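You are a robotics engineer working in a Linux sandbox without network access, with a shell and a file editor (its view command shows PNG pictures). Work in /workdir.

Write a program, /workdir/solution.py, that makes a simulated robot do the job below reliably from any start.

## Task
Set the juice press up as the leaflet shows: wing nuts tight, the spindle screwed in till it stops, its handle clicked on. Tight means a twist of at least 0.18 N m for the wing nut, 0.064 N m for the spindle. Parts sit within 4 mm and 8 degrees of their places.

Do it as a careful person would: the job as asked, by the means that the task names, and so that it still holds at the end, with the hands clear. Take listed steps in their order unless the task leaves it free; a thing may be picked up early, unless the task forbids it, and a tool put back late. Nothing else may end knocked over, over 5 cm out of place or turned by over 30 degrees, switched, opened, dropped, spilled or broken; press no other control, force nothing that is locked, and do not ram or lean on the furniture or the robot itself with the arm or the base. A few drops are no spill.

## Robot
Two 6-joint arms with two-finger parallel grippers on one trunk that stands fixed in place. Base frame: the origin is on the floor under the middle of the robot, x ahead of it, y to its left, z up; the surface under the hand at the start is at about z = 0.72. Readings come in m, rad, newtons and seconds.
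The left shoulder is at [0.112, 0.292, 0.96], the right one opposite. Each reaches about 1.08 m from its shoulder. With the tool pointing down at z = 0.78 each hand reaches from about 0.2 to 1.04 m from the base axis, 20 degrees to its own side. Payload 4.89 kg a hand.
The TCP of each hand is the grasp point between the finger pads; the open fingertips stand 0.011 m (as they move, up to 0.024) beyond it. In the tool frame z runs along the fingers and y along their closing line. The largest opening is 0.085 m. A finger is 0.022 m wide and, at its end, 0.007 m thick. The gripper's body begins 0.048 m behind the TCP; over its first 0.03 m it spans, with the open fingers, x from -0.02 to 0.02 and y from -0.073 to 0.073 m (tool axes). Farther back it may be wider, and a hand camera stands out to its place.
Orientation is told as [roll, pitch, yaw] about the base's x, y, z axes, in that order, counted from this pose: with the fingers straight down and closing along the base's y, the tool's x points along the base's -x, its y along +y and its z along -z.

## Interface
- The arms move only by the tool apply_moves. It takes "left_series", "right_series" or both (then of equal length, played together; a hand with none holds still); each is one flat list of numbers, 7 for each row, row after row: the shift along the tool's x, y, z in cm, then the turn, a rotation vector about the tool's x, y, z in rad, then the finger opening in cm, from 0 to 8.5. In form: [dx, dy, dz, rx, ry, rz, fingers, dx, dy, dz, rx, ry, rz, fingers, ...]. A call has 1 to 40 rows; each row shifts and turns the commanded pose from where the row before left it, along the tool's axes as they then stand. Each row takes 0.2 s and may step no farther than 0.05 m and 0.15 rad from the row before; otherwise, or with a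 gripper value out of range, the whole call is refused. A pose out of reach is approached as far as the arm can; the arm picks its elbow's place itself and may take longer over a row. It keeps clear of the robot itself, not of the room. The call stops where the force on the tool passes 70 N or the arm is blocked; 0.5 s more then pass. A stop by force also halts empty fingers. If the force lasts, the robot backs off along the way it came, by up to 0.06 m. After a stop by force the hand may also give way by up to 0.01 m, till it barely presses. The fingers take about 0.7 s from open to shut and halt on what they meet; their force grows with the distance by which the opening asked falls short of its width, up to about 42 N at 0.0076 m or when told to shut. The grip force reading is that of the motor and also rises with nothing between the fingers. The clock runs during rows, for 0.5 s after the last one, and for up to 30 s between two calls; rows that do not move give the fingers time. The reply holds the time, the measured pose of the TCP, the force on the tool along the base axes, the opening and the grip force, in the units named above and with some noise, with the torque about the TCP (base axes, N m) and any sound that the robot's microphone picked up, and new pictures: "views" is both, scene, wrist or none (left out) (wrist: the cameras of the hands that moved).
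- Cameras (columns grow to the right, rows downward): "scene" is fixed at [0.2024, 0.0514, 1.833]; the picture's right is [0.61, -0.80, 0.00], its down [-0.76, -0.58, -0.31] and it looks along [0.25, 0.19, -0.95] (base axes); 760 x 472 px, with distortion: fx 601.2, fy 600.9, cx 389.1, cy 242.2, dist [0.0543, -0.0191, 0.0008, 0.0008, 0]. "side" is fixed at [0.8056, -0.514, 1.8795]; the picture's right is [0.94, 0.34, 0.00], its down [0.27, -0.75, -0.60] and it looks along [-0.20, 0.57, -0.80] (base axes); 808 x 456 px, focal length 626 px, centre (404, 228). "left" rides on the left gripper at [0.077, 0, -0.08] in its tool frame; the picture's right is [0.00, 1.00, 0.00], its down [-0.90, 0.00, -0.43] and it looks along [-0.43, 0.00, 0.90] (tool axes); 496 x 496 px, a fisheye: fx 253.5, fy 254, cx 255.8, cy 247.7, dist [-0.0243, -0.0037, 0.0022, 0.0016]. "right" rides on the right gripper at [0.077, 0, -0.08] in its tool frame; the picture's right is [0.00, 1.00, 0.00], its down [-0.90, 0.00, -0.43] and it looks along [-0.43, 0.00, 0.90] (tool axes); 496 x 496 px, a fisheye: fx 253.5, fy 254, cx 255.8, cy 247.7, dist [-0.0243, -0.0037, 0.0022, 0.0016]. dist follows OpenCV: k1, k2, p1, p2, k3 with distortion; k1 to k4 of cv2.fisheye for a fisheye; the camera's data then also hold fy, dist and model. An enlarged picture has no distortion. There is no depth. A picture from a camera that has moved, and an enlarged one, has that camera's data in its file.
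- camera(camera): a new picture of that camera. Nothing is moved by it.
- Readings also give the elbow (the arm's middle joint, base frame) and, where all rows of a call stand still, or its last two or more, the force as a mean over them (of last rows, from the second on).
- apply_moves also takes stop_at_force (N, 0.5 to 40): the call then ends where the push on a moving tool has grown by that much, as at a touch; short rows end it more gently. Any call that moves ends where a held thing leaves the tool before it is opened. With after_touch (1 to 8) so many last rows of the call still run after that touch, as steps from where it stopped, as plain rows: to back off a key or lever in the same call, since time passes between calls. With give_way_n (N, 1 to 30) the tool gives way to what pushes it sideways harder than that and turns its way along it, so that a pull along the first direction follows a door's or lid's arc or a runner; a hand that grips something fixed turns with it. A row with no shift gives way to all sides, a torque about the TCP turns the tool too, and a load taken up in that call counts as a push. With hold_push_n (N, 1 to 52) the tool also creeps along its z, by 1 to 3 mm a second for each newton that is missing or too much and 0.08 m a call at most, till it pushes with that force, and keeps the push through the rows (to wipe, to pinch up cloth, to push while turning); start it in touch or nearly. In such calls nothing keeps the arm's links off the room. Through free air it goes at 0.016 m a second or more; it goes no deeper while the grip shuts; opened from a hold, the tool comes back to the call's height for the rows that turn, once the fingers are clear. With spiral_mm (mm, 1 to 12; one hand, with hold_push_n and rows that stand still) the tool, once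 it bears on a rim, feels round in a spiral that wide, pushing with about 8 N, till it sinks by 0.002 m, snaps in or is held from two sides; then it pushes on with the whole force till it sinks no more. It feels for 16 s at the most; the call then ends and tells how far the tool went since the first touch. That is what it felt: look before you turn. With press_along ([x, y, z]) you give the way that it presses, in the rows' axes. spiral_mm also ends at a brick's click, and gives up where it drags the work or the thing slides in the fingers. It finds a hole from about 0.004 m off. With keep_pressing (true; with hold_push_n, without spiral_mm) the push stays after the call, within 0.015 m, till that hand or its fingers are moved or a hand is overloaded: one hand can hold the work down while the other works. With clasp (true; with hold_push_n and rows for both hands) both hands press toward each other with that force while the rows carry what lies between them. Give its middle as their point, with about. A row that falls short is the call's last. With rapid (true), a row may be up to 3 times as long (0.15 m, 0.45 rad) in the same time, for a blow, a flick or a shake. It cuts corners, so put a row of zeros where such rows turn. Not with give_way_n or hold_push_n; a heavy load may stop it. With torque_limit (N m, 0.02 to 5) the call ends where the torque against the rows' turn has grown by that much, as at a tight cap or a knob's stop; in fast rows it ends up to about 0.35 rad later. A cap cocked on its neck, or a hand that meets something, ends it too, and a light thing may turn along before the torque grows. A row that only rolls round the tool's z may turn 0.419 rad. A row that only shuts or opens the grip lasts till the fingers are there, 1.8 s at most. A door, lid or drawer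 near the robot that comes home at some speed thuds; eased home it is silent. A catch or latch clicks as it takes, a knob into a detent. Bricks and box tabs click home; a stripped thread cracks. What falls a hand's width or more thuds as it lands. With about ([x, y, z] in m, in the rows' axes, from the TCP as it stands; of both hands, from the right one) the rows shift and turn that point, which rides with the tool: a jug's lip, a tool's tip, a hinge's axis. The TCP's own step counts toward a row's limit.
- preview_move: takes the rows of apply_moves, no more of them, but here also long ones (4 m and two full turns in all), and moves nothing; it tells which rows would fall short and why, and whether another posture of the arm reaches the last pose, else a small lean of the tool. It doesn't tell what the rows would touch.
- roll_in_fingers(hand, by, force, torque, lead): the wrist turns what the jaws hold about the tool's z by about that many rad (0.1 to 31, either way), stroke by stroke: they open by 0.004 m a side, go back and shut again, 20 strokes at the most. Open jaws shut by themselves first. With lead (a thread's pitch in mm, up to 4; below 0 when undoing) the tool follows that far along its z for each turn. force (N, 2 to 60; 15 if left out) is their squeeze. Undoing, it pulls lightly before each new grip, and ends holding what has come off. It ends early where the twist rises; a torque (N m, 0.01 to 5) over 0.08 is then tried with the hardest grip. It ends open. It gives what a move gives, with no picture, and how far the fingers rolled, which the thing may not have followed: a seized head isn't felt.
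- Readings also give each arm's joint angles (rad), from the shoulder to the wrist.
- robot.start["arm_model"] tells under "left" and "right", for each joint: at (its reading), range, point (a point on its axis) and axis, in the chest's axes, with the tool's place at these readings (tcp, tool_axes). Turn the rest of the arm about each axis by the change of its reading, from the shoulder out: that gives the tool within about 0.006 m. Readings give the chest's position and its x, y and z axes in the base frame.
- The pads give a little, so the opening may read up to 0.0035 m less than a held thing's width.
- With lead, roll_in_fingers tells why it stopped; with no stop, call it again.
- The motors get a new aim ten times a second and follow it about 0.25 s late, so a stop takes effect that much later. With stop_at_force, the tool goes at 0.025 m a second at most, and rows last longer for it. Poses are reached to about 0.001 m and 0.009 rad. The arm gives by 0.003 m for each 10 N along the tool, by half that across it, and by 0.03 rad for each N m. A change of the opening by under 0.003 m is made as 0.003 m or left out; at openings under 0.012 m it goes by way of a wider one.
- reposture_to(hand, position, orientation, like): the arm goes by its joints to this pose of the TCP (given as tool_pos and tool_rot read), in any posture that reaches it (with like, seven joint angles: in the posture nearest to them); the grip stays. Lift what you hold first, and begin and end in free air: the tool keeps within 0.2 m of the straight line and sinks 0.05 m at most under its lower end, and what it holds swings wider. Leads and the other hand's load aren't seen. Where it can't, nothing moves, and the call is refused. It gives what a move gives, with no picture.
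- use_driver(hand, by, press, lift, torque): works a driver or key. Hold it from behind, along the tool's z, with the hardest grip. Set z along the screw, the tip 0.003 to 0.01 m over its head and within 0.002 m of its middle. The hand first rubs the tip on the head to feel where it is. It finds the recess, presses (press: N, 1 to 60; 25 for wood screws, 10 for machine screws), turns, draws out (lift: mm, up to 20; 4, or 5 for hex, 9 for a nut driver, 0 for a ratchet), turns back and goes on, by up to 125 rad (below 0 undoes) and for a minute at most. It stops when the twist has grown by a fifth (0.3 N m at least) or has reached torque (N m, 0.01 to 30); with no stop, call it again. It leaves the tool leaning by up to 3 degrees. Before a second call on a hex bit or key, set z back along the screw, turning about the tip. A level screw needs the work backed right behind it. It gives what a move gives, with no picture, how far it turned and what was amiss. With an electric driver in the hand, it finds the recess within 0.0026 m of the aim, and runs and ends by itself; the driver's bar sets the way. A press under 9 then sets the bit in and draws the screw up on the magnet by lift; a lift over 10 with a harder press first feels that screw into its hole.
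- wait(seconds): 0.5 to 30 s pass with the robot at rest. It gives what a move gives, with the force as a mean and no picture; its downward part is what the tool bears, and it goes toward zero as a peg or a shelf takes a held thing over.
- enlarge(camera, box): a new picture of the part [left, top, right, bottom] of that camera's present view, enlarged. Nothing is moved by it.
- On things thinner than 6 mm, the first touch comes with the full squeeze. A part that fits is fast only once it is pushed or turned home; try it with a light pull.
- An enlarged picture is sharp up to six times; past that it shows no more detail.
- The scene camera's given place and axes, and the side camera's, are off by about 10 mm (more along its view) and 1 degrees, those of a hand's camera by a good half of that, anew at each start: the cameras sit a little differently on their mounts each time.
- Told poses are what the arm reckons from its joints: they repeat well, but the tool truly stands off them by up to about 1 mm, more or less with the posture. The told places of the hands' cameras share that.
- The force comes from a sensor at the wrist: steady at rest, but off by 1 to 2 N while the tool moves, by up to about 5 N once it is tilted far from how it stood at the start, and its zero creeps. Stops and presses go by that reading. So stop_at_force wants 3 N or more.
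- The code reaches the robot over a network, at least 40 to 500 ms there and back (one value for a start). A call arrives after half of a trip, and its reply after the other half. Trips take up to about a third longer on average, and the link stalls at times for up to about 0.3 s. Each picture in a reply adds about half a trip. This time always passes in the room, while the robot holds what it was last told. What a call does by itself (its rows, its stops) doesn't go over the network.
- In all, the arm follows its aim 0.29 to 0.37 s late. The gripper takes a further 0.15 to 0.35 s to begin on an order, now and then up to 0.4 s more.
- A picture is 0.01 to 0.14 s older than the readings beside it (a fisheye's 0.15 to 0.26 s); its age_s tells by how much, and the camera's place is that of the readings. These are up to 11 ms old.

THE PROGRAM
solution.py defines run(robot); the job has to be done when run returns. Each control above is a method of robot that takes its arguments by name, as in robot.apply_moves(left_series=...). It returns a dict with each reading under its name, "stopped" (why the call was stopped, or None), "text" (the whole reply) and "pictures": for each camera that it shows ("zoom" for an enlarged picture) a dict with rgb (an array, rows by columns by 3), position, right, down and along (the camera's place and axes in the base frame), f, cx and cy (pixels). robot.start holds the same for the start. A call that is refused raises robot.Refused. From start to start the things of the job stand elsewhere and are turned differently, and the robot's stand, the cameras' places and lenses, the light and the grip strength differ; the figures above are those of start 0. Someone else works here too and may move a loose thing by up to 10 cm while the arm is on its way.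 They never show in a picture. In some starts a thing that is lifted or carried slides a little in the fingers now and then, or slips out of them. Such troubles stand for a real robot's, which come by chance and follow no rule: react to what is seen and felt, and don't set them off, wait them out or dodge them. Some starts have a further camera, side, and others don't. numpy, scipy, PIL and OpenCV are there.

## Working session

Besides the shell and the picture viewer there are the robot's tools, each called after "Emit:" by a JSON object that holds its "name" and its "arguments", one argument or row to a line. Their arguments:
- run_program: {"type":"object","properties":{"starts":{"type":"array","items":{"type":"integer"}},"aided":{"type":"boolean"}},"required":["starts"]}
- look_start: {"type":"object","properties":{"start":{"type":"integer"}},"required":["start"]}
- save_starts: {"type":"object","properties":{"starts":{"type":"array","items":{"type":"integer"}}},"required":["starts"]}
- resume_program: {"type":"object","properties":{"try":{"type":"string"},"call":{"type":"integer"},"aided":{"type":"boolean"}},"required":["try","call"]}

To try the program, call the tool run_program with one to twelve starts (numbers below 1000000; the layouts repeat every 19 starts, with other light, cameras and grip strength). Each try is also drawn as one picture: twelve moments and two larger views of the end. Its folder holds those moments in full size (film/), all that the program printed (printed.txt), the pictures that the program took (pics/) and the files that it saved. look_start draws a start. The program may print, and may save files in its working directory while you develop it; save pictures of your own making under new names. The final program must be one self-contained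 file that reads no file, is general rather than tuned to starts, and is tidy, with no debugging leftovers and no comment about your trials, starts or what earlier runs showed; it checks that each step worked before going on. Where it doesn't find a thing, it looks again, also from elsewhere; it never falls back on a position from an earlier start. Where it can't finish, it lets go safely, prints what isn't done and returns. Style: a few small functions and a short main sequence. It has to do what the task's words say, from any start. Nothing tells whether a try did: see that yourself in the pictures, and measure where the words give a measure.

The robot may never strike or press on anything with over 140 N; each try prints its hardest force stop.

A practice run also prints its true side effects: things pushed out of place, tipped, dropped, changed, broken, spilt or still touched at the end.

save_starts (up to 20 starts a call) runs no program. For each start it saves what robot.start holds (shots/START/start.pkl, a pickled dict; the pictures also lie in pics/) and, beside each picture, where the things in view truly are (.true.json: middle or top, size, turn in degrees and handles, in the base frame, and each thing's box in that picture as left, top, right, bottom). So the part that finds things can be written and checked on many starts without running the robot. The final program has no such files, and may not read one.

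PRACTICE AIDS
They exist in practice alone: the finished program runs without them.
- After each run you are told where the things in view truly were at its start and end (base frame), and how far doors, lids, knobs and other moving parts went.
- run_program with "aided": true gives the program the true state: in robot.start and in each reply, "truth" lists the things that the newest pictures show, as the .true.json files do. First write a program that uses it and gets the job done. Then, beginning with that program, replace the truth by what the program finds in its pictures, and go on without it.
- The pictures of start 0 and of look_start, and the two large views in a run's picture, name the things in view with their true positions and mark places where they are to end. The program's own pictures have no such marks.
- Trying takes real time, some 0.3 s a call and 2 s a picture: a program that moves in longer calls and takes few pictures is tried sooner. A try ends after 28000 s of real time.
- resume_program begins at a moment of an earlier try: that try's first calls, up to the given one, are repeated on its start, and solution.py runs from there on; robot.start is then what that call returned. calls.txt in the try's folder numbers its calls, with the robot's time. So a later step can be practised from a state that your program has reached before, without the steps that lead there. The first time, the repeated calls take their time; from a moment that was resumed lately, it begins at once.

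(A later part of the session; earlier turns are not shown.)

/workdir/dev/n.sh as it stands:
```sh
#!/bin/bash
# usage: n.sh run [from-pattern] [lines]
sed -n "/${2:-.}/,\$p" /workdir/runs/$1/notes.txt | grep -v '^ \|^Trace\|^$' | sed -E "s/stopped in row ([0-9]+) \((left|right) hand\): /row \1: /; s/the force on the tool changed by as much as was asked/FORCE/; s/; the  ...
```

Emit:
{"name": "run_program", "arguments": {
  "starts": [94,80,81,82,83,84,85,86,87,88]
}}

```text
start 94: the program ran to its end; ended at 328 s after 121 calls; force stops 0; side effects: none; picture: runs/028_start94/film.png
truly, at the start (base frame, m): juice beaker middle [0.434, 0.304, 0.741], turned 15.0 degrees; juice pan middle [0.663, 0.475, 0.732], turned -123.0 degrees; drain disc middle [0.365, 0.121, 0.725], turned 123.0 degrees; press basket middle [0.352, 0.547, 0.757], turned 143.0 degrees; pressing plate middle [0.487, 0.434, 0.736], turned 161.0 degrees; cross beam middle [0.786, -0.045, 0.744], turned 7.0 degrees; washer middle [0.495, 0.082, 0.738], turned -90.0 degrees; washer middle [0.495, 0.017, 0.738], turned -90.0 degrees; wing nut middle [0.6, -0.084, 0.729], turned 165.0 degrees; wing nut middle [0.536, 0.151, 0.73], turned 88.0 degrees; spindle middle [0.585, -0.043, 0.784], turned -90.0 degrees; press handle middle [0.349, 0.003, 0.729], turned 142.0 degrees; cone sieve middle [0.57, -0.164, 0.76], turned 89.0 degrees; parts board middle [0.617, 0.022, 0.74], turned -90.0 degrees; auger middle [0.49, -0.214, 0.76], turned -96.0 degrees; mill seal middle [0.66, -0.14, 0.76], turned -13.0 degrees
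truly, at the end (base frame, m): juice beaker middle [0.535, 0.263, 0.753], turned -59.0 degrees; juice pan middle [0.62, 0.422, 0.732], turned 75.0 degrees; drain disc middle [0.365, 0.121, 0.725], turned 123.0 degrees; press basket middle [0.352, 0.547, 0.757], turned 143.0 degrees; pressing plate middle [0.487, 0.434, 0.736], turned 161.0 degrees; cross beam middle [0.786, -0.045, 0.744], turned 7.0 degrees; washer middle [0.495, 0.082, 0.738], turned -90.0 degrees; washer middle [0.495, 0.017, 0.738], turned -90.0 degrees; wing nut middle [0.6, -0.084, 0.729], turned 165.0 degrees; wing nut middle [0.536, 0.151, 0.73], turned 88.0 degrees; spindle middle [0.585, -0.043, 0.784], turned -90.0 degrees; press handle middle [0.349, 0.003, 0.729], turned 142.0 degrees
pan, attempt 1: the arm did not arrive: stopped in row 12 (left hand): the held thing left the tool; the commanded pose is now the measured one
pan, attempt 2: the pan is not in the hand
pan, attempt 3: the pan cannot be reached
pan, attempt 4: the pan cannot be reached
pan, attempt 5: the pan cannot be reached
pan, attempt 6: the pan cannot be reached
pan, attempt 7: the pan cannot be reached
Stopped: the pan could not be fitted. Not fitted: pan, drain disc, basket, pressing plate, cross beam, washer, washer, wing nut, wing nut, spindle, handle

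start 80: the program ran to its end; ended at 1501 s after 648 calls; force stops 0; side effects: none; picture: runs/028_start80/film.png
truly, at the start (base frame, m): juice beaker middle [0.809, 0.399, 0.741], turned -1.0 degrees; juice pan middle [0.789, 0.528, 0.732], turned -47.0 degrees; drain disc middle [0.513, 0.125, 0.725], turned 12.0 degrees; press basket middle [0.636, 0.421, 0.757], turned -89.0 degrees; pressing plate middle [0.499, 0.414, 0.736], turned 92.0 degrees; cross beam middle [0.572, 0.059, 0.746], turned 89.0 degrees; washer middle [0.592, 0.082, 0.739], turned -91.0 degrees; washer middle [0.593, 0.017, 0.74], turned -90.0 degrees; wing nut middle [0.418, 0.07, 0.728], turned 166.0 degrees; wing nut middle [0.649, 0.023, 0.736], turned 125.0 degrees; spindle middle [0.685, -0.043, 0.784], turned -90.0 degrees; press handle middle [0.807, 0.198, 0.734], turned 165.0 degrees
truly, at the end (base frame, m): juice beaker middle [0.635, 0.263, 0.753], turned -54.0 degrees; juice pan middle [0.711, 0.262, 0.794], turned -89.0 degrees; drain disc middle [0.724, 0.262, 0.791], turned -40.0 degrees; press basket middle [0.723, 0.261, 0.828], turned -86.0 degrees; pressing plate middle [0.722, 0.261, 0.865], turned 152.0 degrees; cross beam middle [0.725, 0.263, 0.928], turned -90.0 degrees; washer middle [0.724, 0.34, 0.932], turned -165.0 degrees; washer middle [0.724, 0.184, 0.932], turned -179.0 degrees; wing nut middle [0.725, 0.184, 0.944], turned -70.0 degrees; wing nut middle [0.725, 0.34, 0.944], turned 62.0 degrees; spindle middle [0.725, 0.263, 0.939], turned 6.0 degrees; press handle middle [0.725, 0.263, 0.993], turned 90.0 degrees
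spindle, attempt 1: the spindle did not come free
spindle, attempt 2: the spindle is not in the hand
The juice press is set up.

start 81: the program ran to its end; ended at 1335 s after 578 calls; force stops 0; side effects: none; picture: runs/028_start81/film.png
truly, at the start (base frame, m): juice beaker middle [0.366, 0.485, 0.741], turned 83.0 degrees; juice pan middle [0.689, 0.469, 0.732], turned -86.0 degrees; drain disc middle [0.315, 0.133, 0.725], turned -165.0 degrees; press basket middle [0.408, 0.282, 0.757], turned -172.0 degrees; pressing plate middle [0.664, 0.592, 0.736], turned 169.0 degrees; cross beam middle [0.754, 0.188, 0.738], turned 86.0 degrees; washer middle [0.495, 0.082, 0.738], turned -90.0 degrees; washer middle [0.495, 0.017, 0.738], turned -90.0 degrees; wing nut middle [0.432, -0.048, 0.728], turned 177.0 degrees; wing nut middle [0.679, 0.141, 0.728], turned -149.0 degrees; spindle middle [0.585, -0.043, 0.784], turned -90.0 degrees; press handle middle [0.595, 0.048, 0.737], turned -120.0 degrees; cone sieve middle [0.57, -0.164, 0.76], turned 89.0 degrees; parts board middle [0.618, 0.022, 0.74], turned -90.0 degrees; mill seal middle [0.66, -0.14, 0.76], turned -13.0 degrees; brass collar middle [0.645, -0.195, 0.76], turned -124.0 degrees
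truly, at the end (base frame, m): juice beaker middle [0.535, 0.262, 0.753], turned 6.0 degrees; juice pan middle [0.612, 0.262, 0.794], turned -90.0 degrees; drain disc middle [0.626, 0.262, 0.791], turned 77.0 degrees; press basket middle [0.627, 0.262, 0.828], turned -175.0 degrees; pressing plate middle [0.627, 0.262, 0.865], turned -119.0 degrees; cross beam middle [0.625, 0.262, 0.928], turned 90.0 degrees; washer middle [0.625, 0.339, 0.932], turned -165.0 degrees; washer middle [0.625, 0.184, 0.932], turned 180.0 degrees; wing nut middle [0.625, 0.184, 0.944], turned -103.0 degrees; wing nut middle [0.625, 0.34, 0.944], turned 107.0 degrees; spindle middle [0.625, 0.262, 0.939], turned 30.0 degrees; press handle middle [0.625, 0.262, 0.993], turned 90.0 degrees
wing nut, attempt 1: the arm did not arrive: stopped in row 6 (left hand): the held thing left the tool; the commanded pose is now the measured one
wing nut, attempt 2: the wing nut is not in the hand
wing nut, attempt 3: the arm did not arrive: stopped in row 18 (left hand): the held thing left the tool; the commanded pose is now the measured one
wing nut, attempt 4: the wing nut is not in the hand
The juice press is set up.

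start 82: the program ran to its end; ended at 2018 s after 742 calls; force stops 0; side effects: none; picture: runs/028_start82/film.png
truly, at the start (base frame, m): juice beaker middle [0.486, 0.348, 0.741], turned -63.0 degrees; juice pan middle [0.819, 0.389, 0.732], turned -94.0 degrees; drain disc middle [0.73, 0.022, 0.733], turned -90.0 degrees; press basket middle [0.611, 0.496, 0.757], turned -53.0 degrees; pressing plate middle [0.97, 0.516, 0.736], turned -102.0 degrees; cross beam middle [0.719, 0.012, 0.752], turned -144.0 degrees; washer middle [0.645, 0.032, 0.738], turned -90.0 degrees; washer middle [0.645, -0.033, 0.739], turned -91.0 degrees; wing nut middle [0.929, -0.053, 0.728], turned -5.0 degrees; wing nut middle [0.916, -0.107, 0.736], turned 51.0 degrees; spindle middle [0.735, -0.093, 0.784], turned -90.0 degrees; press handle middle [0.535, 0.15, 0.729], turned 152.0 degrees
truly, at the end (base frame, m): juice beaker middle [0.685, 0.212, 0.753], turned -139.0 degrees; juice pan middle [0.762, 0.212, 0.794], turned -90.0 degrees; drain disc middle [0.776, 0.212, 0.791], turned -90.0 degrees; press basket middle [0.426, 0.154, 0.764], turned -44.0 degrees; pressing plate middle [0.97, 0.516, 0.736], turned -102.0 degrees; cross beam middle [0.485, 0.012, 0.733], turned -30.0 degrees; washer middle [0.645, 0.032, 0.738], turned -90.0 degrees; washer middle [0.645, -0.033, 0.738], turned -91.0 degrees; wing nut middle [0.929, -0.053, 0.728], turned -5.0 degrees; wing nut middle [0.916, -0.107, 0.736], turned 51.0 degrees; spindle middle [0.735, -0.093, 0.784], turned -90.0 degrees; press handle middle [0.549, 0.148, 0.729], turned -177.0 degrees
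pan, attempt 1: the arm did not arrive: stopped in row 5 (left hand): the held thing left the tool; the commanded pose is now the measured one
pan, attempt 2: the pan is not in the hand
basket, attempt 1: the arm did not arrive: stopped in row 12 (left hand): the held thing left the tool; the commanded pose is now the measured one
basket, attempt 2: the basket is not in the hand
basket, attempt 3: the basket cannot be reached
basket, attempt 4: the basket cannot be reached
basket, attempt 5: the basket was not found
basket, attempt 6: the basket was not found
basket, attempt 7: the basket was not found
basket, attempt 8: the basket was not found
basket, attempt 9: the basket was not found
Stopped: the basket could not be fitted. Not fitted: basket, pressing plate, cross beam, washer, washer, wing nut, wing nut, spindle, handle

start 83: the program ran to its end; ended at 1202 s after 531 calls; force stops 0; side effects: none; picture: runs/028_start83/film.png
truly, at the start (base frame, m): juice beaker middle [0.438, 0.496, 0.741], turned 45.0 degrees; juice pan middle [0.738, 0.434, 0.732], turned -80.0 degrees; drain disc middle [0.428, 0.103, 0.725], turned 45.0 degrees; press basket middle [0.52, 0.383, 0.757], turned 106.0 degrees; pressing plate middle [0.601, 0.496, 0.736], turned -180.0 degrees; cross beam middle [0.734, 0.087, 0.74], turned 40.0 degrees; washer middle [0.545, 0.032, 0.738], turned -90.0 degrees; washer middle [0.545, -0.033, 0.738], turned -90.0 degrees; wing nut middle [0.763, -0.027, 0.736], turned 144.0 degrees; wing nut middle [0.752, -0.089, 0.736], turned -125.0 degrees; spindle middle [0.635, -0.093, 0.784], turned -90.0 degrees; press handle middle [0.446, 0.236, 0.729], turned -144.0 degrees; cone sieve middle [0.62, -0.214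, 0.76], turned 89.0 degrees; auger middle [0.54, -0.264, 0.76], turned -96.0 degrees; parts board middle [0.668, -0.028, 0.74], turned -90.0 degrees
truly, at the end (base frame, m): juice beaker middle [0.585, 0.213, 0.753], turned -62.0 degrees; juice pan middle [0.661, 0.212, 0.794], turned -90.0 degrees; drain disc middle [0.676, 0.213, 0.791], turned 119.0 degrees; press basket middle [0.676, 0.213, 0.828], turned 107.0 degrees; pressing plate middle [0.676, 0.213, 0.865], turned -106.0 degrees; cross beam middle [0.675, 0.212, 0.928], turned 90.0 degrees; washer middle [0.675, 0.29, 0.932], turned -165.0 degrees; washer middle [0.675, 0.134, 0.932], turned 179.0 degrees; wing nut middle [0.675, 0.29, 0.944], turned 64.0 degrees; wing nut middle [0.675, 0.134, 0.944], turned 46.0 degrees; spindle middle [0.675, 0.212, 0.939], turned 59.0 degrees; press handle middle [0.675, 0.212, 0.993], turned 90.0 degrees
The juice press is set up.

start 84: the program ran to its end; ended at 1882 s after 725 calls; force stops 0; side effects: none; picture: runs/028_start84/film.png
truly, at the start (base frame, m): juice beaker middle [0.446, 0.442, 0.741], turned 20.0 degrees; juice pan middle [0.788, 0.416, 0.732], turned -86.0 degrees; drain disc middle [0.491, -0.033, 0.725], turned 178.0 degrees; press basket middle [0.504, 0.265, 0.757], turned -48.0 degrees; pressing plate middle [0.58, 0.399, 0.736], turned -148.0 degrees; cross beam middle [0.84, -0.028, 0.751], turned -90.0 degrees; washer middle [0.595, 0.032, 0.738], turned -90.0 degrees; washer middle [0.595, -0.033, 0.738], turned -90.0 degrees; wing nut middle [0.791, -0.041, 0.736], turned 49.0 degrees; wing nut middle [0.553, 0.027, 0.728], turned -101.0 degrees; spindle middle [0.685, -0.093, 0.784],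 turned -90.0 degrees; press handle middle [0.725, 0.067, 0.737], turned 28.0 degrees
truly, at the end (base frame, m): juice beaker middle [0.634, 0.212, 0.753], turned -70.0 degrees; juice pan middle [0.712, 0.212, 0.794], turned -90.0 degrees; drain disc middle [0.726, 0.212, 0.791], turned 60.0 degrees; press basket middle [0.727, 0.211, 0.828], turned 148.0 degrees; pressing plate middle [0.727, 0.212, 0.865], turned -91.0 degrees; cross beam middle [0.724, 0.212, 0.928], turned 90.0 degrees; washer middle [0.724, 0.29, 0.932], turned 0.0 degrees; washer middle [0.724, 0.134, 0.932], turned -179.0 degrees; wing nut middle [0.725, 0.29, 0.944], turned 168.0 degrees; wing nut middle [0.725, 0.134, 0.944], turned -73.0 degrees; spindle middle [0.724, 0.212, 0.939], turned -1.0 degrees; press handle middle [0.724, 0.212, 0.993], turned -90.0 degrees
pan, attempt 1: the arm did not arrive: stopped in row 12 (left hand): the held thing left the tool; the commanded pose is now the measured one
pan, attempt 2: the pan is not in the hand
basket, attempt 1: the arm did not arrive: stopped in row 8 (left hand): the held thing left the tool; the commanded pose is now the measured one
basket, attempt 2: the basket is not in the hand
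basket, attempt 3: the basket slid in the fingers
basket, attempt 4: the basket slid in the fingers
wing nut, attempt 1: the wing nut did not come free
wing nut, attempt 2: the wing nut is not in the hand
The juice press is set up.

start 85: the program ran to its end; ended at 1163 s after 503 calls; force stops 0; side effects: none; picture: runs/028_start85/film.png
truly, at the start (base frame, m): juice beaker middle [0.358, 0.287, 0.741], turned 56.0 degrees; juice pan middle [0.666, 0.5, 0.732], turned 55.0 degrees; drain disc middle [0.556, 0.076, 0.733], turned -172.0 degrees; press basket middle [0.474, 0.44, 0.757], turned -55.0 degrees; pressing plate middle [0.486, 0.561, 0.736], turned 91.0 degrees; cross beam middle [0.645, 0.117, 0.748], turned -35.0 degrees; washer middle [0.495, 0.082, 0.738], turned -90.0 degrees; washer middle [0.495, 0.017, 0.738], turned -90.0 degrees; wing nut middle [0.642, -0.004, 0.736], turned 109.0 degrees; wing nut middle [0.452, 0.249, 0.728], turned -52.0 degrees; spindle middle [0.585, -0.043, 0.784], turned -90.0 degrees; press handle middle [0.368, 0.061, 0.729], turned 130.0 degrees; parts board middle [0.618, 0.022, 0.74], turned -90.0 degrees
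truly, at the end (base frame, m): juice beaker middle [0.535, 0.261, 0.753], turned -29.0 degrees; juice pan middle [0.611, 0.262, 0.794], turned -89.0 degrees; drain disc middle [0.625, 0.262, 0.791], turned -9.0 degrees; press basket middle [0.626, 0.262, 0.828], turned -127.0 degrees; pressing plate middle [0.626, 0.262, 0.865], turned 179.0 degrees; cross beam middle [0.624, 0.263, 0.928], turned -90.0 degrees; washer middle [0.625, 0.34, 0.932], turned 14.0 degrees; washer middle [0.625, 0.184, 0.932], turned -179.0 degrees; wing nut middle [0.625, 0.184, 0.944], turned -132.0 degrees; wing nut middle [0.625, 0.34, 0.944], turned -120.0 degrees; spindle middle [0.624, 0.263, 0.939], turned 44.0 degrees; press handle middle [0.624, 0.263, 0.993], turned 90.0 degrees
The juice press is set up.

start 86: the program ran to its end; ended at 1150 s after 521 calls; force stops 0; side effects: none; picture: runs/028_start86/film.png
truly, at the start (base frame, m): juice beaker middle [0.616, 0.48, 0.741], turned -100.0 degrees; juice pan middle [0.927, 0.421, 0.732], turned -108.0 degrees; drain disc middle [0.651, -0.126, 0.725], turned -6.0 degrees; press basket middle [0.671, 0.263, 0.757], turned 148.0 degrees; pressing plate middle [0.781, 0.448, 0.736], turned 86.0 degrees; cross beam middle [0.959, 0.09, 0.743], turned 83.0 degrees; washer middle [0.745, 0.032, 0.738], turned -90.0 degrees; washer middle [0.745, -0.033, 0.738], turned -90.0 degrees; wing nut middle [0.605, 0.081, 0.728], turned 163.0 degrees; wing nut middle [0.889, -0.005, 0.736], turned -162.0 degrees; spindle middle [0.835, -0.093, 0.784], turned -90.0 degrees; press handle middle [0.869, 0.074, 0.737], turned -47.0 degrees; auger middle [0.74, -0.264, 0.76], turned -96.0 degrees; cone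 sieve middle [0.82, -0.214, 0.76], turned 89.0 degrees
truly, at the end (base frame, m): juice beaker middle [0.784, 0.212, 0.753], turned -176.0 degrees; juice pan middle [0.862, 0.212, 0.794], turned -91.0 degrees; drain disc middle [0.876, 0.211, 0.791], turned -113.0 degrees; press basket middle [0.876, 0.211, 0.828], turned 135.0 degrees; pressing plate middle [0.876, 0.21, 0.865], turned -168.0 degrees; cross beam middle [0.875, 0.212, 0.928], turned -90.0 degrees; washer middle [0.875, 0.29, 0.932], turned 0.0 degrees; washer middle [0.875, 0.134, 0.932], turned 151.0 degrees; wing nut middle [0.875, 0.134, 0.944], turned -28.0 degrees; wing nut middle [0.875, 0.29, 0.944], turned 108.0 degrees; spindle middle [0.875, 0.212, 0.939], turned -59.0 degrees; press handle middle [0.875, 0.212, 0.993], turned -90.0 degrees
The juice press is set up.

start 87: the program ran to its end; ended at 1097 s after 504 calls; force stops 0; side effects: none; picture: runs/028_start87/film.png
truly, at the start (base frame, m): juice beaker middle [0.434, 0.277, 0.741], turned 124.0 degrees; juice pan middle [0.68, 0.388, 0.732], turned -93.0 degrees; drain disc middle [0.668, 0.044, 0.733], turned 175.0 degrees; press basket middle [0.532, 0.389, 0.757], turned -59.0 degrees; pressing plate middle [0.75, 0.518, 0.736], turned -117.0 degrees; cross beam middle [0.831, -0.069, 0.747], turned -2.0 degrees; washer middle [0.532, 0.037, 0.738], turned -91.0 degrees; washer middle [0.531, -0.028, 0.738], turned -91.0 degrees; wing nut middle [0.795, -0.117, 0.736], turned -57.0 degrees; wing nut middle [0.399, 0.148, 0.728], turned -115.0 degrees; spindle middle [0.62, -0.089, 0.784], turned -91.0 degrees; press handle middle [0.766, 0.225, 0.734], turned 40.0 degrees; parts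 board middle [0.654, -0.025, 0.74], turned -91.0 degrees
truly, at the end (base frame, m): juice beaker middle [0.585, 0.212, 0.753], turned 37.0 degrees; juice pan middle [0.662, 0.212, 0.794], turned -90.0 degrees; drain disc middle [0.676, 0.212, 0.791], turned -143.0 degrees; press basket middle [0.677, 0.212, 0.828], turned -55.0 degrees; pressing plate middle [0.676, 0.212, 0.865], turned -30.0 degrees; cross beam middle [0.675, 0.212, 0.928], turned -90.0 degrees; washer middle [0.674, 0.29, 0.932], turned 14.0 degrees; washer middle [0.676, 0.134, 0.932], turned 177.0 degrees; wing nut middle [0.675, 0.134, 0.944], turned 2.0 degrees; wing nut middle [0.675, 0.29, 0.944], turned -178.0 degrees; spindle middle [0.675, 0.212, 0.939], turned 75.0 degrees; press handle middle [0.675, 0.212, 0.993], turned -90.0 degrees
The juice press is set up.

start 88: the program ran to its end; ended at 1087 s after 528 calls; force stops 0; side effects: none; picture: runs/028_start88/film.png
truly, at the start (base frame, m): juice beaker middle [0.516, 0.586, 0.741], turned -102.0 degrees; juice pan middle [0.75, 0.493, 0.732], turned -91.0 degrees; drain disc middle [0.608, 0.482, 0.725], turned 46.0 degrees; press basket middle [0.452, 0.472, 0.757], turned -114.0 degrees; pressing plate middle [0.69, 0.613, 0.736], turned -88.0 degrees; cross beam middle [0.782, 0.176, 0.745], turned 105.0 degrees; washer middle [0.545, 0.132, 0.738], turned -90.0 degrees; washer middle [0.545, 0.067, 0.738], turned -90.0 degrees; wing nut middle [0.539, 0.0, 0.736], turned 24.0 degrees; wing nut middle [0.422, 0.165, 0.728], turned -123.0 degrees; spindle middle [0.635, 0.007, 0.784], turned -90.0 degrees; press handle middle [0.69, 0.138, 0.737], turned -124.0 degrees; auger middle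 [0.54, -0.164, 0.76], turned -96.0 degrees; cone sieve middle [0.62, -0.114, 0.76], turned 89.0 degrees
truly, at the end (base frame, m): juice beaker middle [0.584, 0.312, 0.753], turned -174.0 degrees; juice pan middle [0.661, 0.312, 0.794], turned -90.0 degrees; drain disc middle [0.675, 0.312, 0.791], turned 3.0 degrees; press basket middle [0.676, 0.313, 0.828], turned -111.0 degrees; pressing plate middle [0.675, 0.313, 0.865], turned -133.0 degrees; cross beam middle [0.674, 0.311, 0.928], turned 90.0 degrees; washer middle [0.675, 0.39, 0.932], turned 179.0 degrees; washer middle [0.674, 0.234, 0.932], turned -163.0 degrees; wing nut middle [0.675, 0.234, 0.944], turned 66.0 degrees; wing nut middle [0.675, 0.39, 0.944], turned -164.0 degrees; spindle middle [0.674, 0.311, 0.939], turned 30.0 degrees; press handle middle [0.674, 0.311, 0.993], turned -90.0 degrees
cross beam, attempt 1: the arm did not arrive: stopped in row 4 (left hand): the held thing left the tool; the commanded pose is now the measured one
cross beam, attempt 2: the cross beam is not in the hand
The juice press is set up.
```

```bash
cd /workdir && W=170 dev/n.sh 028_start94 'do DONE beaker' 40; echo; W=170 dev/n.sh 028_start82 'do DONE drain' 50; cat dev/at.py dev/why.py; sed -n 1,80p dev/replay.py
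```

```text
[43 101s] do DONE beaker
[48 110s]   find pan <49.7,205.7,0.3 l0.0 y-33> 0.771
[51 118s]   approach Grip(w4 c0.0 tilt0) <49.7,205.9,0.5 l0.0 y-32> 0.775 lean 0
[56 128s]   close_on gap 3.5 F [0.0,1.0,-0.4] off [0.1,0.2,-0.7]
[58 131s]   hold <51.4,206.4,20.6 l0.3 y-34> moved [-1.7,-0.5,0.0] [0.1,0.0,1.6] 0.685 gap 3.5 F [-0.1,0.1,-2.2]
[59 135s]      ! {} row 12: the held thing left the tool[heard: thud] F [-0.4,0.3,-0.3] M [-0.07,-0.05,-0.01]
[59 135s]    carry TROUBLE the arm did not arrive: row 12: the held thing left the tool
[76 207s]    search pan <9.0,156.7,22.9 l179.0 y-15> cpu 15s
[76 207s]   find pan <9.0,156.7,22.9 l179.0 y-15> 0.744 cpu 17s
[76 207s]   approach None <9.0,156.7,22.9 l179.0 y-15> 0.744 lean 13
[76 207s]   put_aside False pan <9.0,156.7,22.9 l179.0 y-15>
[80 217s]   find pan <9.0,156.6,23.1 l179.0 y-15> 0.758
[80 217s]   approach None <9.0,156.6,23.1 l179.0 y-15> 0.758 lean 13
[80 217s]   put_aside False pan <9.0,156.6,23.1 l179.0 y-15>
[80 217s]   fit_on TROUBLE the pan cannot be reached
[86 230s]   find pan <9.0,156.6,23.0 l179.0 y-15> 0.754
[86 230s]   approach None <9.0,156.6,23.0 l179.0 y-15> 0.754 lean 13
[86 230s]   put_aside False pan <9.0,156.6,23.0 l179.0 y-15>
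[86 230s]   fit_on TROUBLE the pan cannot be reached
[104 262s]  take_stock <-7.7,-240.3,0.1 l0.0 y-0> cpu 32s
[108 298s]   find pan <9.0,156.7,22.6 l179.2 y-15> 0.744
[108 298s]   approach None <9.0,156.7,22.6 l179.2 y-15> 0.744 lean 13
[108 298s]   put_aside False pan <9.0,156.7,22.6 l179.2 y-15>
[108 298s]   fit_on TROUBLE the pan cannot be reached
[114 311s]   find pan <8.8,156.6,23.2 l179.0 y-15> 0.755
[114 311s]   approach None <8.8,156.6,23.2 l179.0 y-15> 0.755 lean 13
[114 311s]   put_aside False pan <8.8,156.6,23.2 l179.0 y-15>
[114 311s]   fit_on TROUBLE the pan cannot be reached
[120 324s]   find pan <8.8,156.7,22.8 l179.2 y-15> 0.763
[120 324s]   approach None <8.8,156.7,22.8 l179.2 y-15> 0.763 lean 13
[120 324s]   put_aside False pan <8.8,156.7,22.8 l179.2 y-15>
[120 324s]   fit_on TROUBLE the pan cannot be reached
[120 324s]  do TROUBLE the pan could not be fitted
[121 328s] end cpu 107.969

[224 527s] do DONE drain disc cpu 10s
[229 539s]   find basket <-163.6,284.5,0.6 l0.0 y-1> 0.66
[232 546s]   approach Grip(w4 c0.5 tilt24) <-163.6,284.5,0.6 l0.0 y-1> 0.811 lean 24
[237 557s]   close_on gap 4.4 F [0.9,-0.8,0.1] off [-0.4,0.5,0.0]
[239 560s]   hold <-163.3,283.0,20.4 l0.8 y-1> moved [-1.6,-1.2,-0.7] [-0.4,0.4,-0.2] 0.729 gap 4.4 F [1.2,-0.4,-5.2]
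[240 564s]      ! {} row 12: the held thing left the tool[heard: thud] F [0.3,0.2,-0.5] M [-0.01,0.06,0.0]
[240 564s]    carry TROUBLE the arm did not arrive: row 12: the held thing left the tool
[353 1148s]    search basket <152.6,-151.8,32.3 l70.1 y91> cpu 64s
[353 1148s]   find basket <152.6,-151.8,32.3 l70.1 y91> 0.742 cpu 65s
[353 1148s]   approach None <152.6,-151.8,32.3 l70.1 y91> 0.742 lean 13
[353 1148s]   put_aside False basket <152.6,-151.8,32.3 l70.1 y91>
[405 1253s]    search basket <-86.3,-152.2,61.2 l77.6 y0> cpu 8s
[405 1253s]   find basket <-86.3,-152.2,61.2 l77.6 y0> 0.867 cpu 10s
[405 1253s]   approach None <-86.3,-152.2,61.2 l77.6 y0> 0.867 lean 6
[405 1253s]   put_aside False basket <-86.3,-152.2,61.2 l77.6 y0> cpu 11s
[405 1253s]   fit_on TROUBLE the basket cannot be reached
[411 1283s]   find basket <-85.6,-152.9,57.0 l76.0 y0> 0.874
[411 1283s]   approach None <-85.6,-152.9,57.0 l76.0 y0> 0.874 lean 6
[411 1283s]   put_aside False basket <-85.6,-152.9,57.0 l76.0 y0> cpu 11s
[411 1283s]   fit_on TROUBLE the basket cannot be reached
[429 1338s]  take_stock <-7.5,-240.4,-0.5 l0.0 y0> cpu 29s
[497 1498s]     search TROUBLE the basket was not found
[555 1613s]     search TROUBLE the basket was not found
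[609 1721s]     search TROUBLE the basket was not found
[667 1837s]     search TROUBLE the basket was not found
[685 1873s]  take_stock <-7.6,-240.4,-0.5 l0.0 y0> cpu 28s
[741 2012s]     search TROUBLE the basket was not found
[741 2012s]  do TROUBLE the basket could not be fitted
[742 2018s] end cpu 311.737
exec(open('/workdir/dev/replay.py').read())
exec(open('/workdir/dev/why.py').read())
def crop(v,p,r=.06,size=300,things=()):
    uv=v.project(np.array(p)); h=max(v.data['f']*r/np.linalg.norm(v.eye-p),10); s=size/2/h
    im=cv2.warpAffine(v.rgb,np.array([[s,0,size/2-s*uv[0]],[0,s,size/2-s*uv[1]]]),(size,size),flags=cv2.INTER_CUBIC)
    for m,T in things:
        for u in (v.project(put(T,m.edges[m.seen_edges(T,v.eye)[0],:3]))-uv)*s+size/2: cv2.circle(im,tuple(np.clip(u,-99,999).astype(int).tolist()),1,(0,255,255),-1)
    cv2.putText(im,str(v.call),(3,14),0,.5,(255,255,0),1,cv2.LINE_AA); return im
def seeing(R,p,a,b):
    vs=[R.view(c) for c in R.looks if a<=c<=b]
    return [v for v in vs if v.shows(v.project(np.array(p)),5) and (np.array(p)-v.eye)@v.camera[:3,2]>0]
def why(cell,part):
    c=collections.Counter(); lift={m.name:round(1000*min(gaps(part.model,raised(part.T,h*MM),[(m,T)]).min() for h in (8,18,30)),1) for m,T in cell.things(part)}
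    for grip in GRIPS[part.model]:
        A=part.T@grip.T
        if lean(A@DOWN)>50: continue
        if awkwardness(A,cell.hand,0)>1e9: c['reach']+=1; continue
        if gaps(jaws(round(grip.opening)), grip.T, [(part.model, np.eye(4))]).min() < MM: c['self']+=1; continue
        r=set()
        for d,gap in((0,grip.width),(4*MM,grip.opening),(.02,grip.opening),(.04,grip.opening),(.06,grip.opening)):
            T=backed(A,d)
            if 1: r|={'arm-'+m.name.split()[-1] for m,at in cell.things(part) if m.distance(at,cell.hand.forearm(T)).min()<cell.margins.arm}
            for m,at in cell.things(part):
                if gaps(gripper(round(gap)),T,[(m,at)]).min()<.6*MM: r.add(m.name.split()[-1])
        c['+'.join(sorted(r))]+=1
    return f"{(put(inv(cell.frame.T),part.middle)*1000).round()} {[(k,v) for k,v in lift.items() if v<0]} {c.most_common(6)}"


def nearly(cell,part,n=8,grips_=None,maxlean=80):
    """grips with the best least gap; names what limits them"""
    out=[]
    for grip in grips_ or GRIPS[part.model]:
        A=part.T@grip.T
        if lean(A@DOWN)>maxlean or awkwardness(A,cell.hand,0)>1e9: continue
        w=[(gaps(jaws(round(grip.opening)), grip.T, [(part.model, np.eye(4))]).min()-.4*MM,'self')]
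        for d,gap in((0,grip.width),(4*MM,grip.opening),(.02,grip.opening),(.04,grip.opening),(.06,grip.opening)):
            T=backed(A,d,part); G=gripper(round(gap)); skin=put(T,G.skin)
            for m,at in cell.things(part):
                a=m.distance(at,cell.hand.forearm(T)).min()-cell.margins.arm
                if a<0: w.append((a,'arm-'+m.name.split()[-1]))
                if np.linalg.norm(put(at,m.middle)-put(T,G.middle))<m.radius+G.radius+FAR:
                    g=m.gaps(at,skin); w.append((min(g),f'{m.name.split()[-1]}#{np.argmin(g)}@{d*1e3:.0f}'))
                    g=G.gaps(T,put(at,m.skin)); w.append((min(g),f'{m.name.split()[-1]}>h{np.argmin(g)}@{d*1e3:.0f}'))
            if min(w)[0]<-.012: break
        w.sort(); out.append((w[0][0],f"w{grip.width} c{grip.cost:.1f} lean{lean(A@DOWN):.0f}/{lean(grip.T@DOWN):.0f} "+' '.join(f'{b}:{a*1e3:.1f}' for a,b in w[:3])))
    return [s for _,s in sorted(out,reverse=True)[:n]]
import sys,pickle,time,json,glob; sys.path.insert(0,'/workdir/dev')
from view import *
g=load(); globals().update({k:v for k,v in g.items() if not k.startswith('__')})
np.set_printoptions(precision=2,suppress=True,linewidth=200)
def stream(p):
    with open(p,'rb') as f:
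        while True:
            try: yield pickle.load(f)
            except EOFError: return
class Run:
    def __init__(s,d):
        s.d=d=(glob.glob(f'/workdir/runs/{d}')+glob.glob(f'/workdir/runs/{d}*'))[0]; s.log={c:(n,k,r) for c,n,k,r in stream(d+'/log.pkl')}; s.rec=list(stream(d+'/rec.pkl'))
        s.start=dict(s.log[0][2]); s.start['pictures']={c:s.dec(p) for c,p in s.start['pictures'].items()}
        s.looks={c:k for c,t,k in s.rec if t=='look'}
        if 'state' in s.rec[-1][2] or any('state' in k for k in s.looks.values()):
            st=[k['state'] for c,t,k in s.rec if 'state' in k][-1]; s.F=st['parts'][0][0]; s.lenses={}
            for n,h in st['hands'].items():
                s.start['pictures'].setdefault(n,dict(h[4],rgb=np.full((496,496,3),128,np.uint8)))
                s.lenses[n]=L=Lens(s.start['pictures'][n],pose(s.start[n+'_tool_pos'],Rotation.from_euler('xyz',s.start[n+'_tool_rot']).as_rotvec())@DOWN); L.mount=h[2] if isinstance(h[2],tuple) else MOUNT; L.mount=L.mount[0] if isinstance(L.mount,tuple) else L.mount; L.error,L.table=h[:2]; L.error=L.error if h[2] is None or isinstance(h[2],tuple) else MOUNT@L.error@inv(MOUNT)
            s.lens=s.lenses['left']; return
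        s.lens=Lens(s.start['pictures']['left']); s.lenses={'left':s.lens}
        for c,t,k in s.rec:
            if t=='survey': s.F=k['F']; s.lens.error=k['error']
            if t=='truth': s.truth=k['truth']
    def dec(s,p): return dict(p,rgb=cv2.imdecode(p['rgb'],1))
    def view(s,c):
        k=s.looks[c]; p=s.dec(list(s.log[c][2]['pictures'].values())[0]); v=View(p,s.lenses[k.get('side','left')],k['gap']); v.call=c; return v
    def survey(s):
        e=[c for c,t,k in s.rec if t=='survey'][0]; return [s.view(c) for c in s.looks if c<=e][1:]
    def get(s,tag): return [(c,k) for c,t,k in s.rec if t==tag]
    def state(s,c,after=False):
        r=[k['state'] for cc,t,k in s.rec if cc<=c and 'state' in k and (after or cc<c or t=='look' or c not in s.looks)]; return r[-1]
    def cell(s,c,after=False):
        class Rb: start=s.start
        cell=Cell(Rb); st=s.state(c,after)
        for p,x in zip(cell.parts,st['parts']): p.T,p.hold,p.seated=x
        for h in (cell.left,cell.right):
            h.lens=s.lenses[h.name]; h.opening=st['hands'][h.name][3]
            h.note([r for cc,(n,k,r) in s.log.items() if cc<=c and 'left_tool_pos' in r][-1])
        cell.held=None if st['held'] is None else cell.parts[st['held']]; cell.hand=getattr(cell,st['hand']); return cell
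    def fmt(s,x):
        if x is None: return 'None'
        L=inv(s.F)@x; return f"<{L[0,3]*1e3:.1f},{L[1,3]*1e3:.1f},{L[2,3]*1e3:.1f} l{lean(L):.1f} y{np.degrees(np.arctan2(L[1,0],L[0,0])):.0f}>"
```

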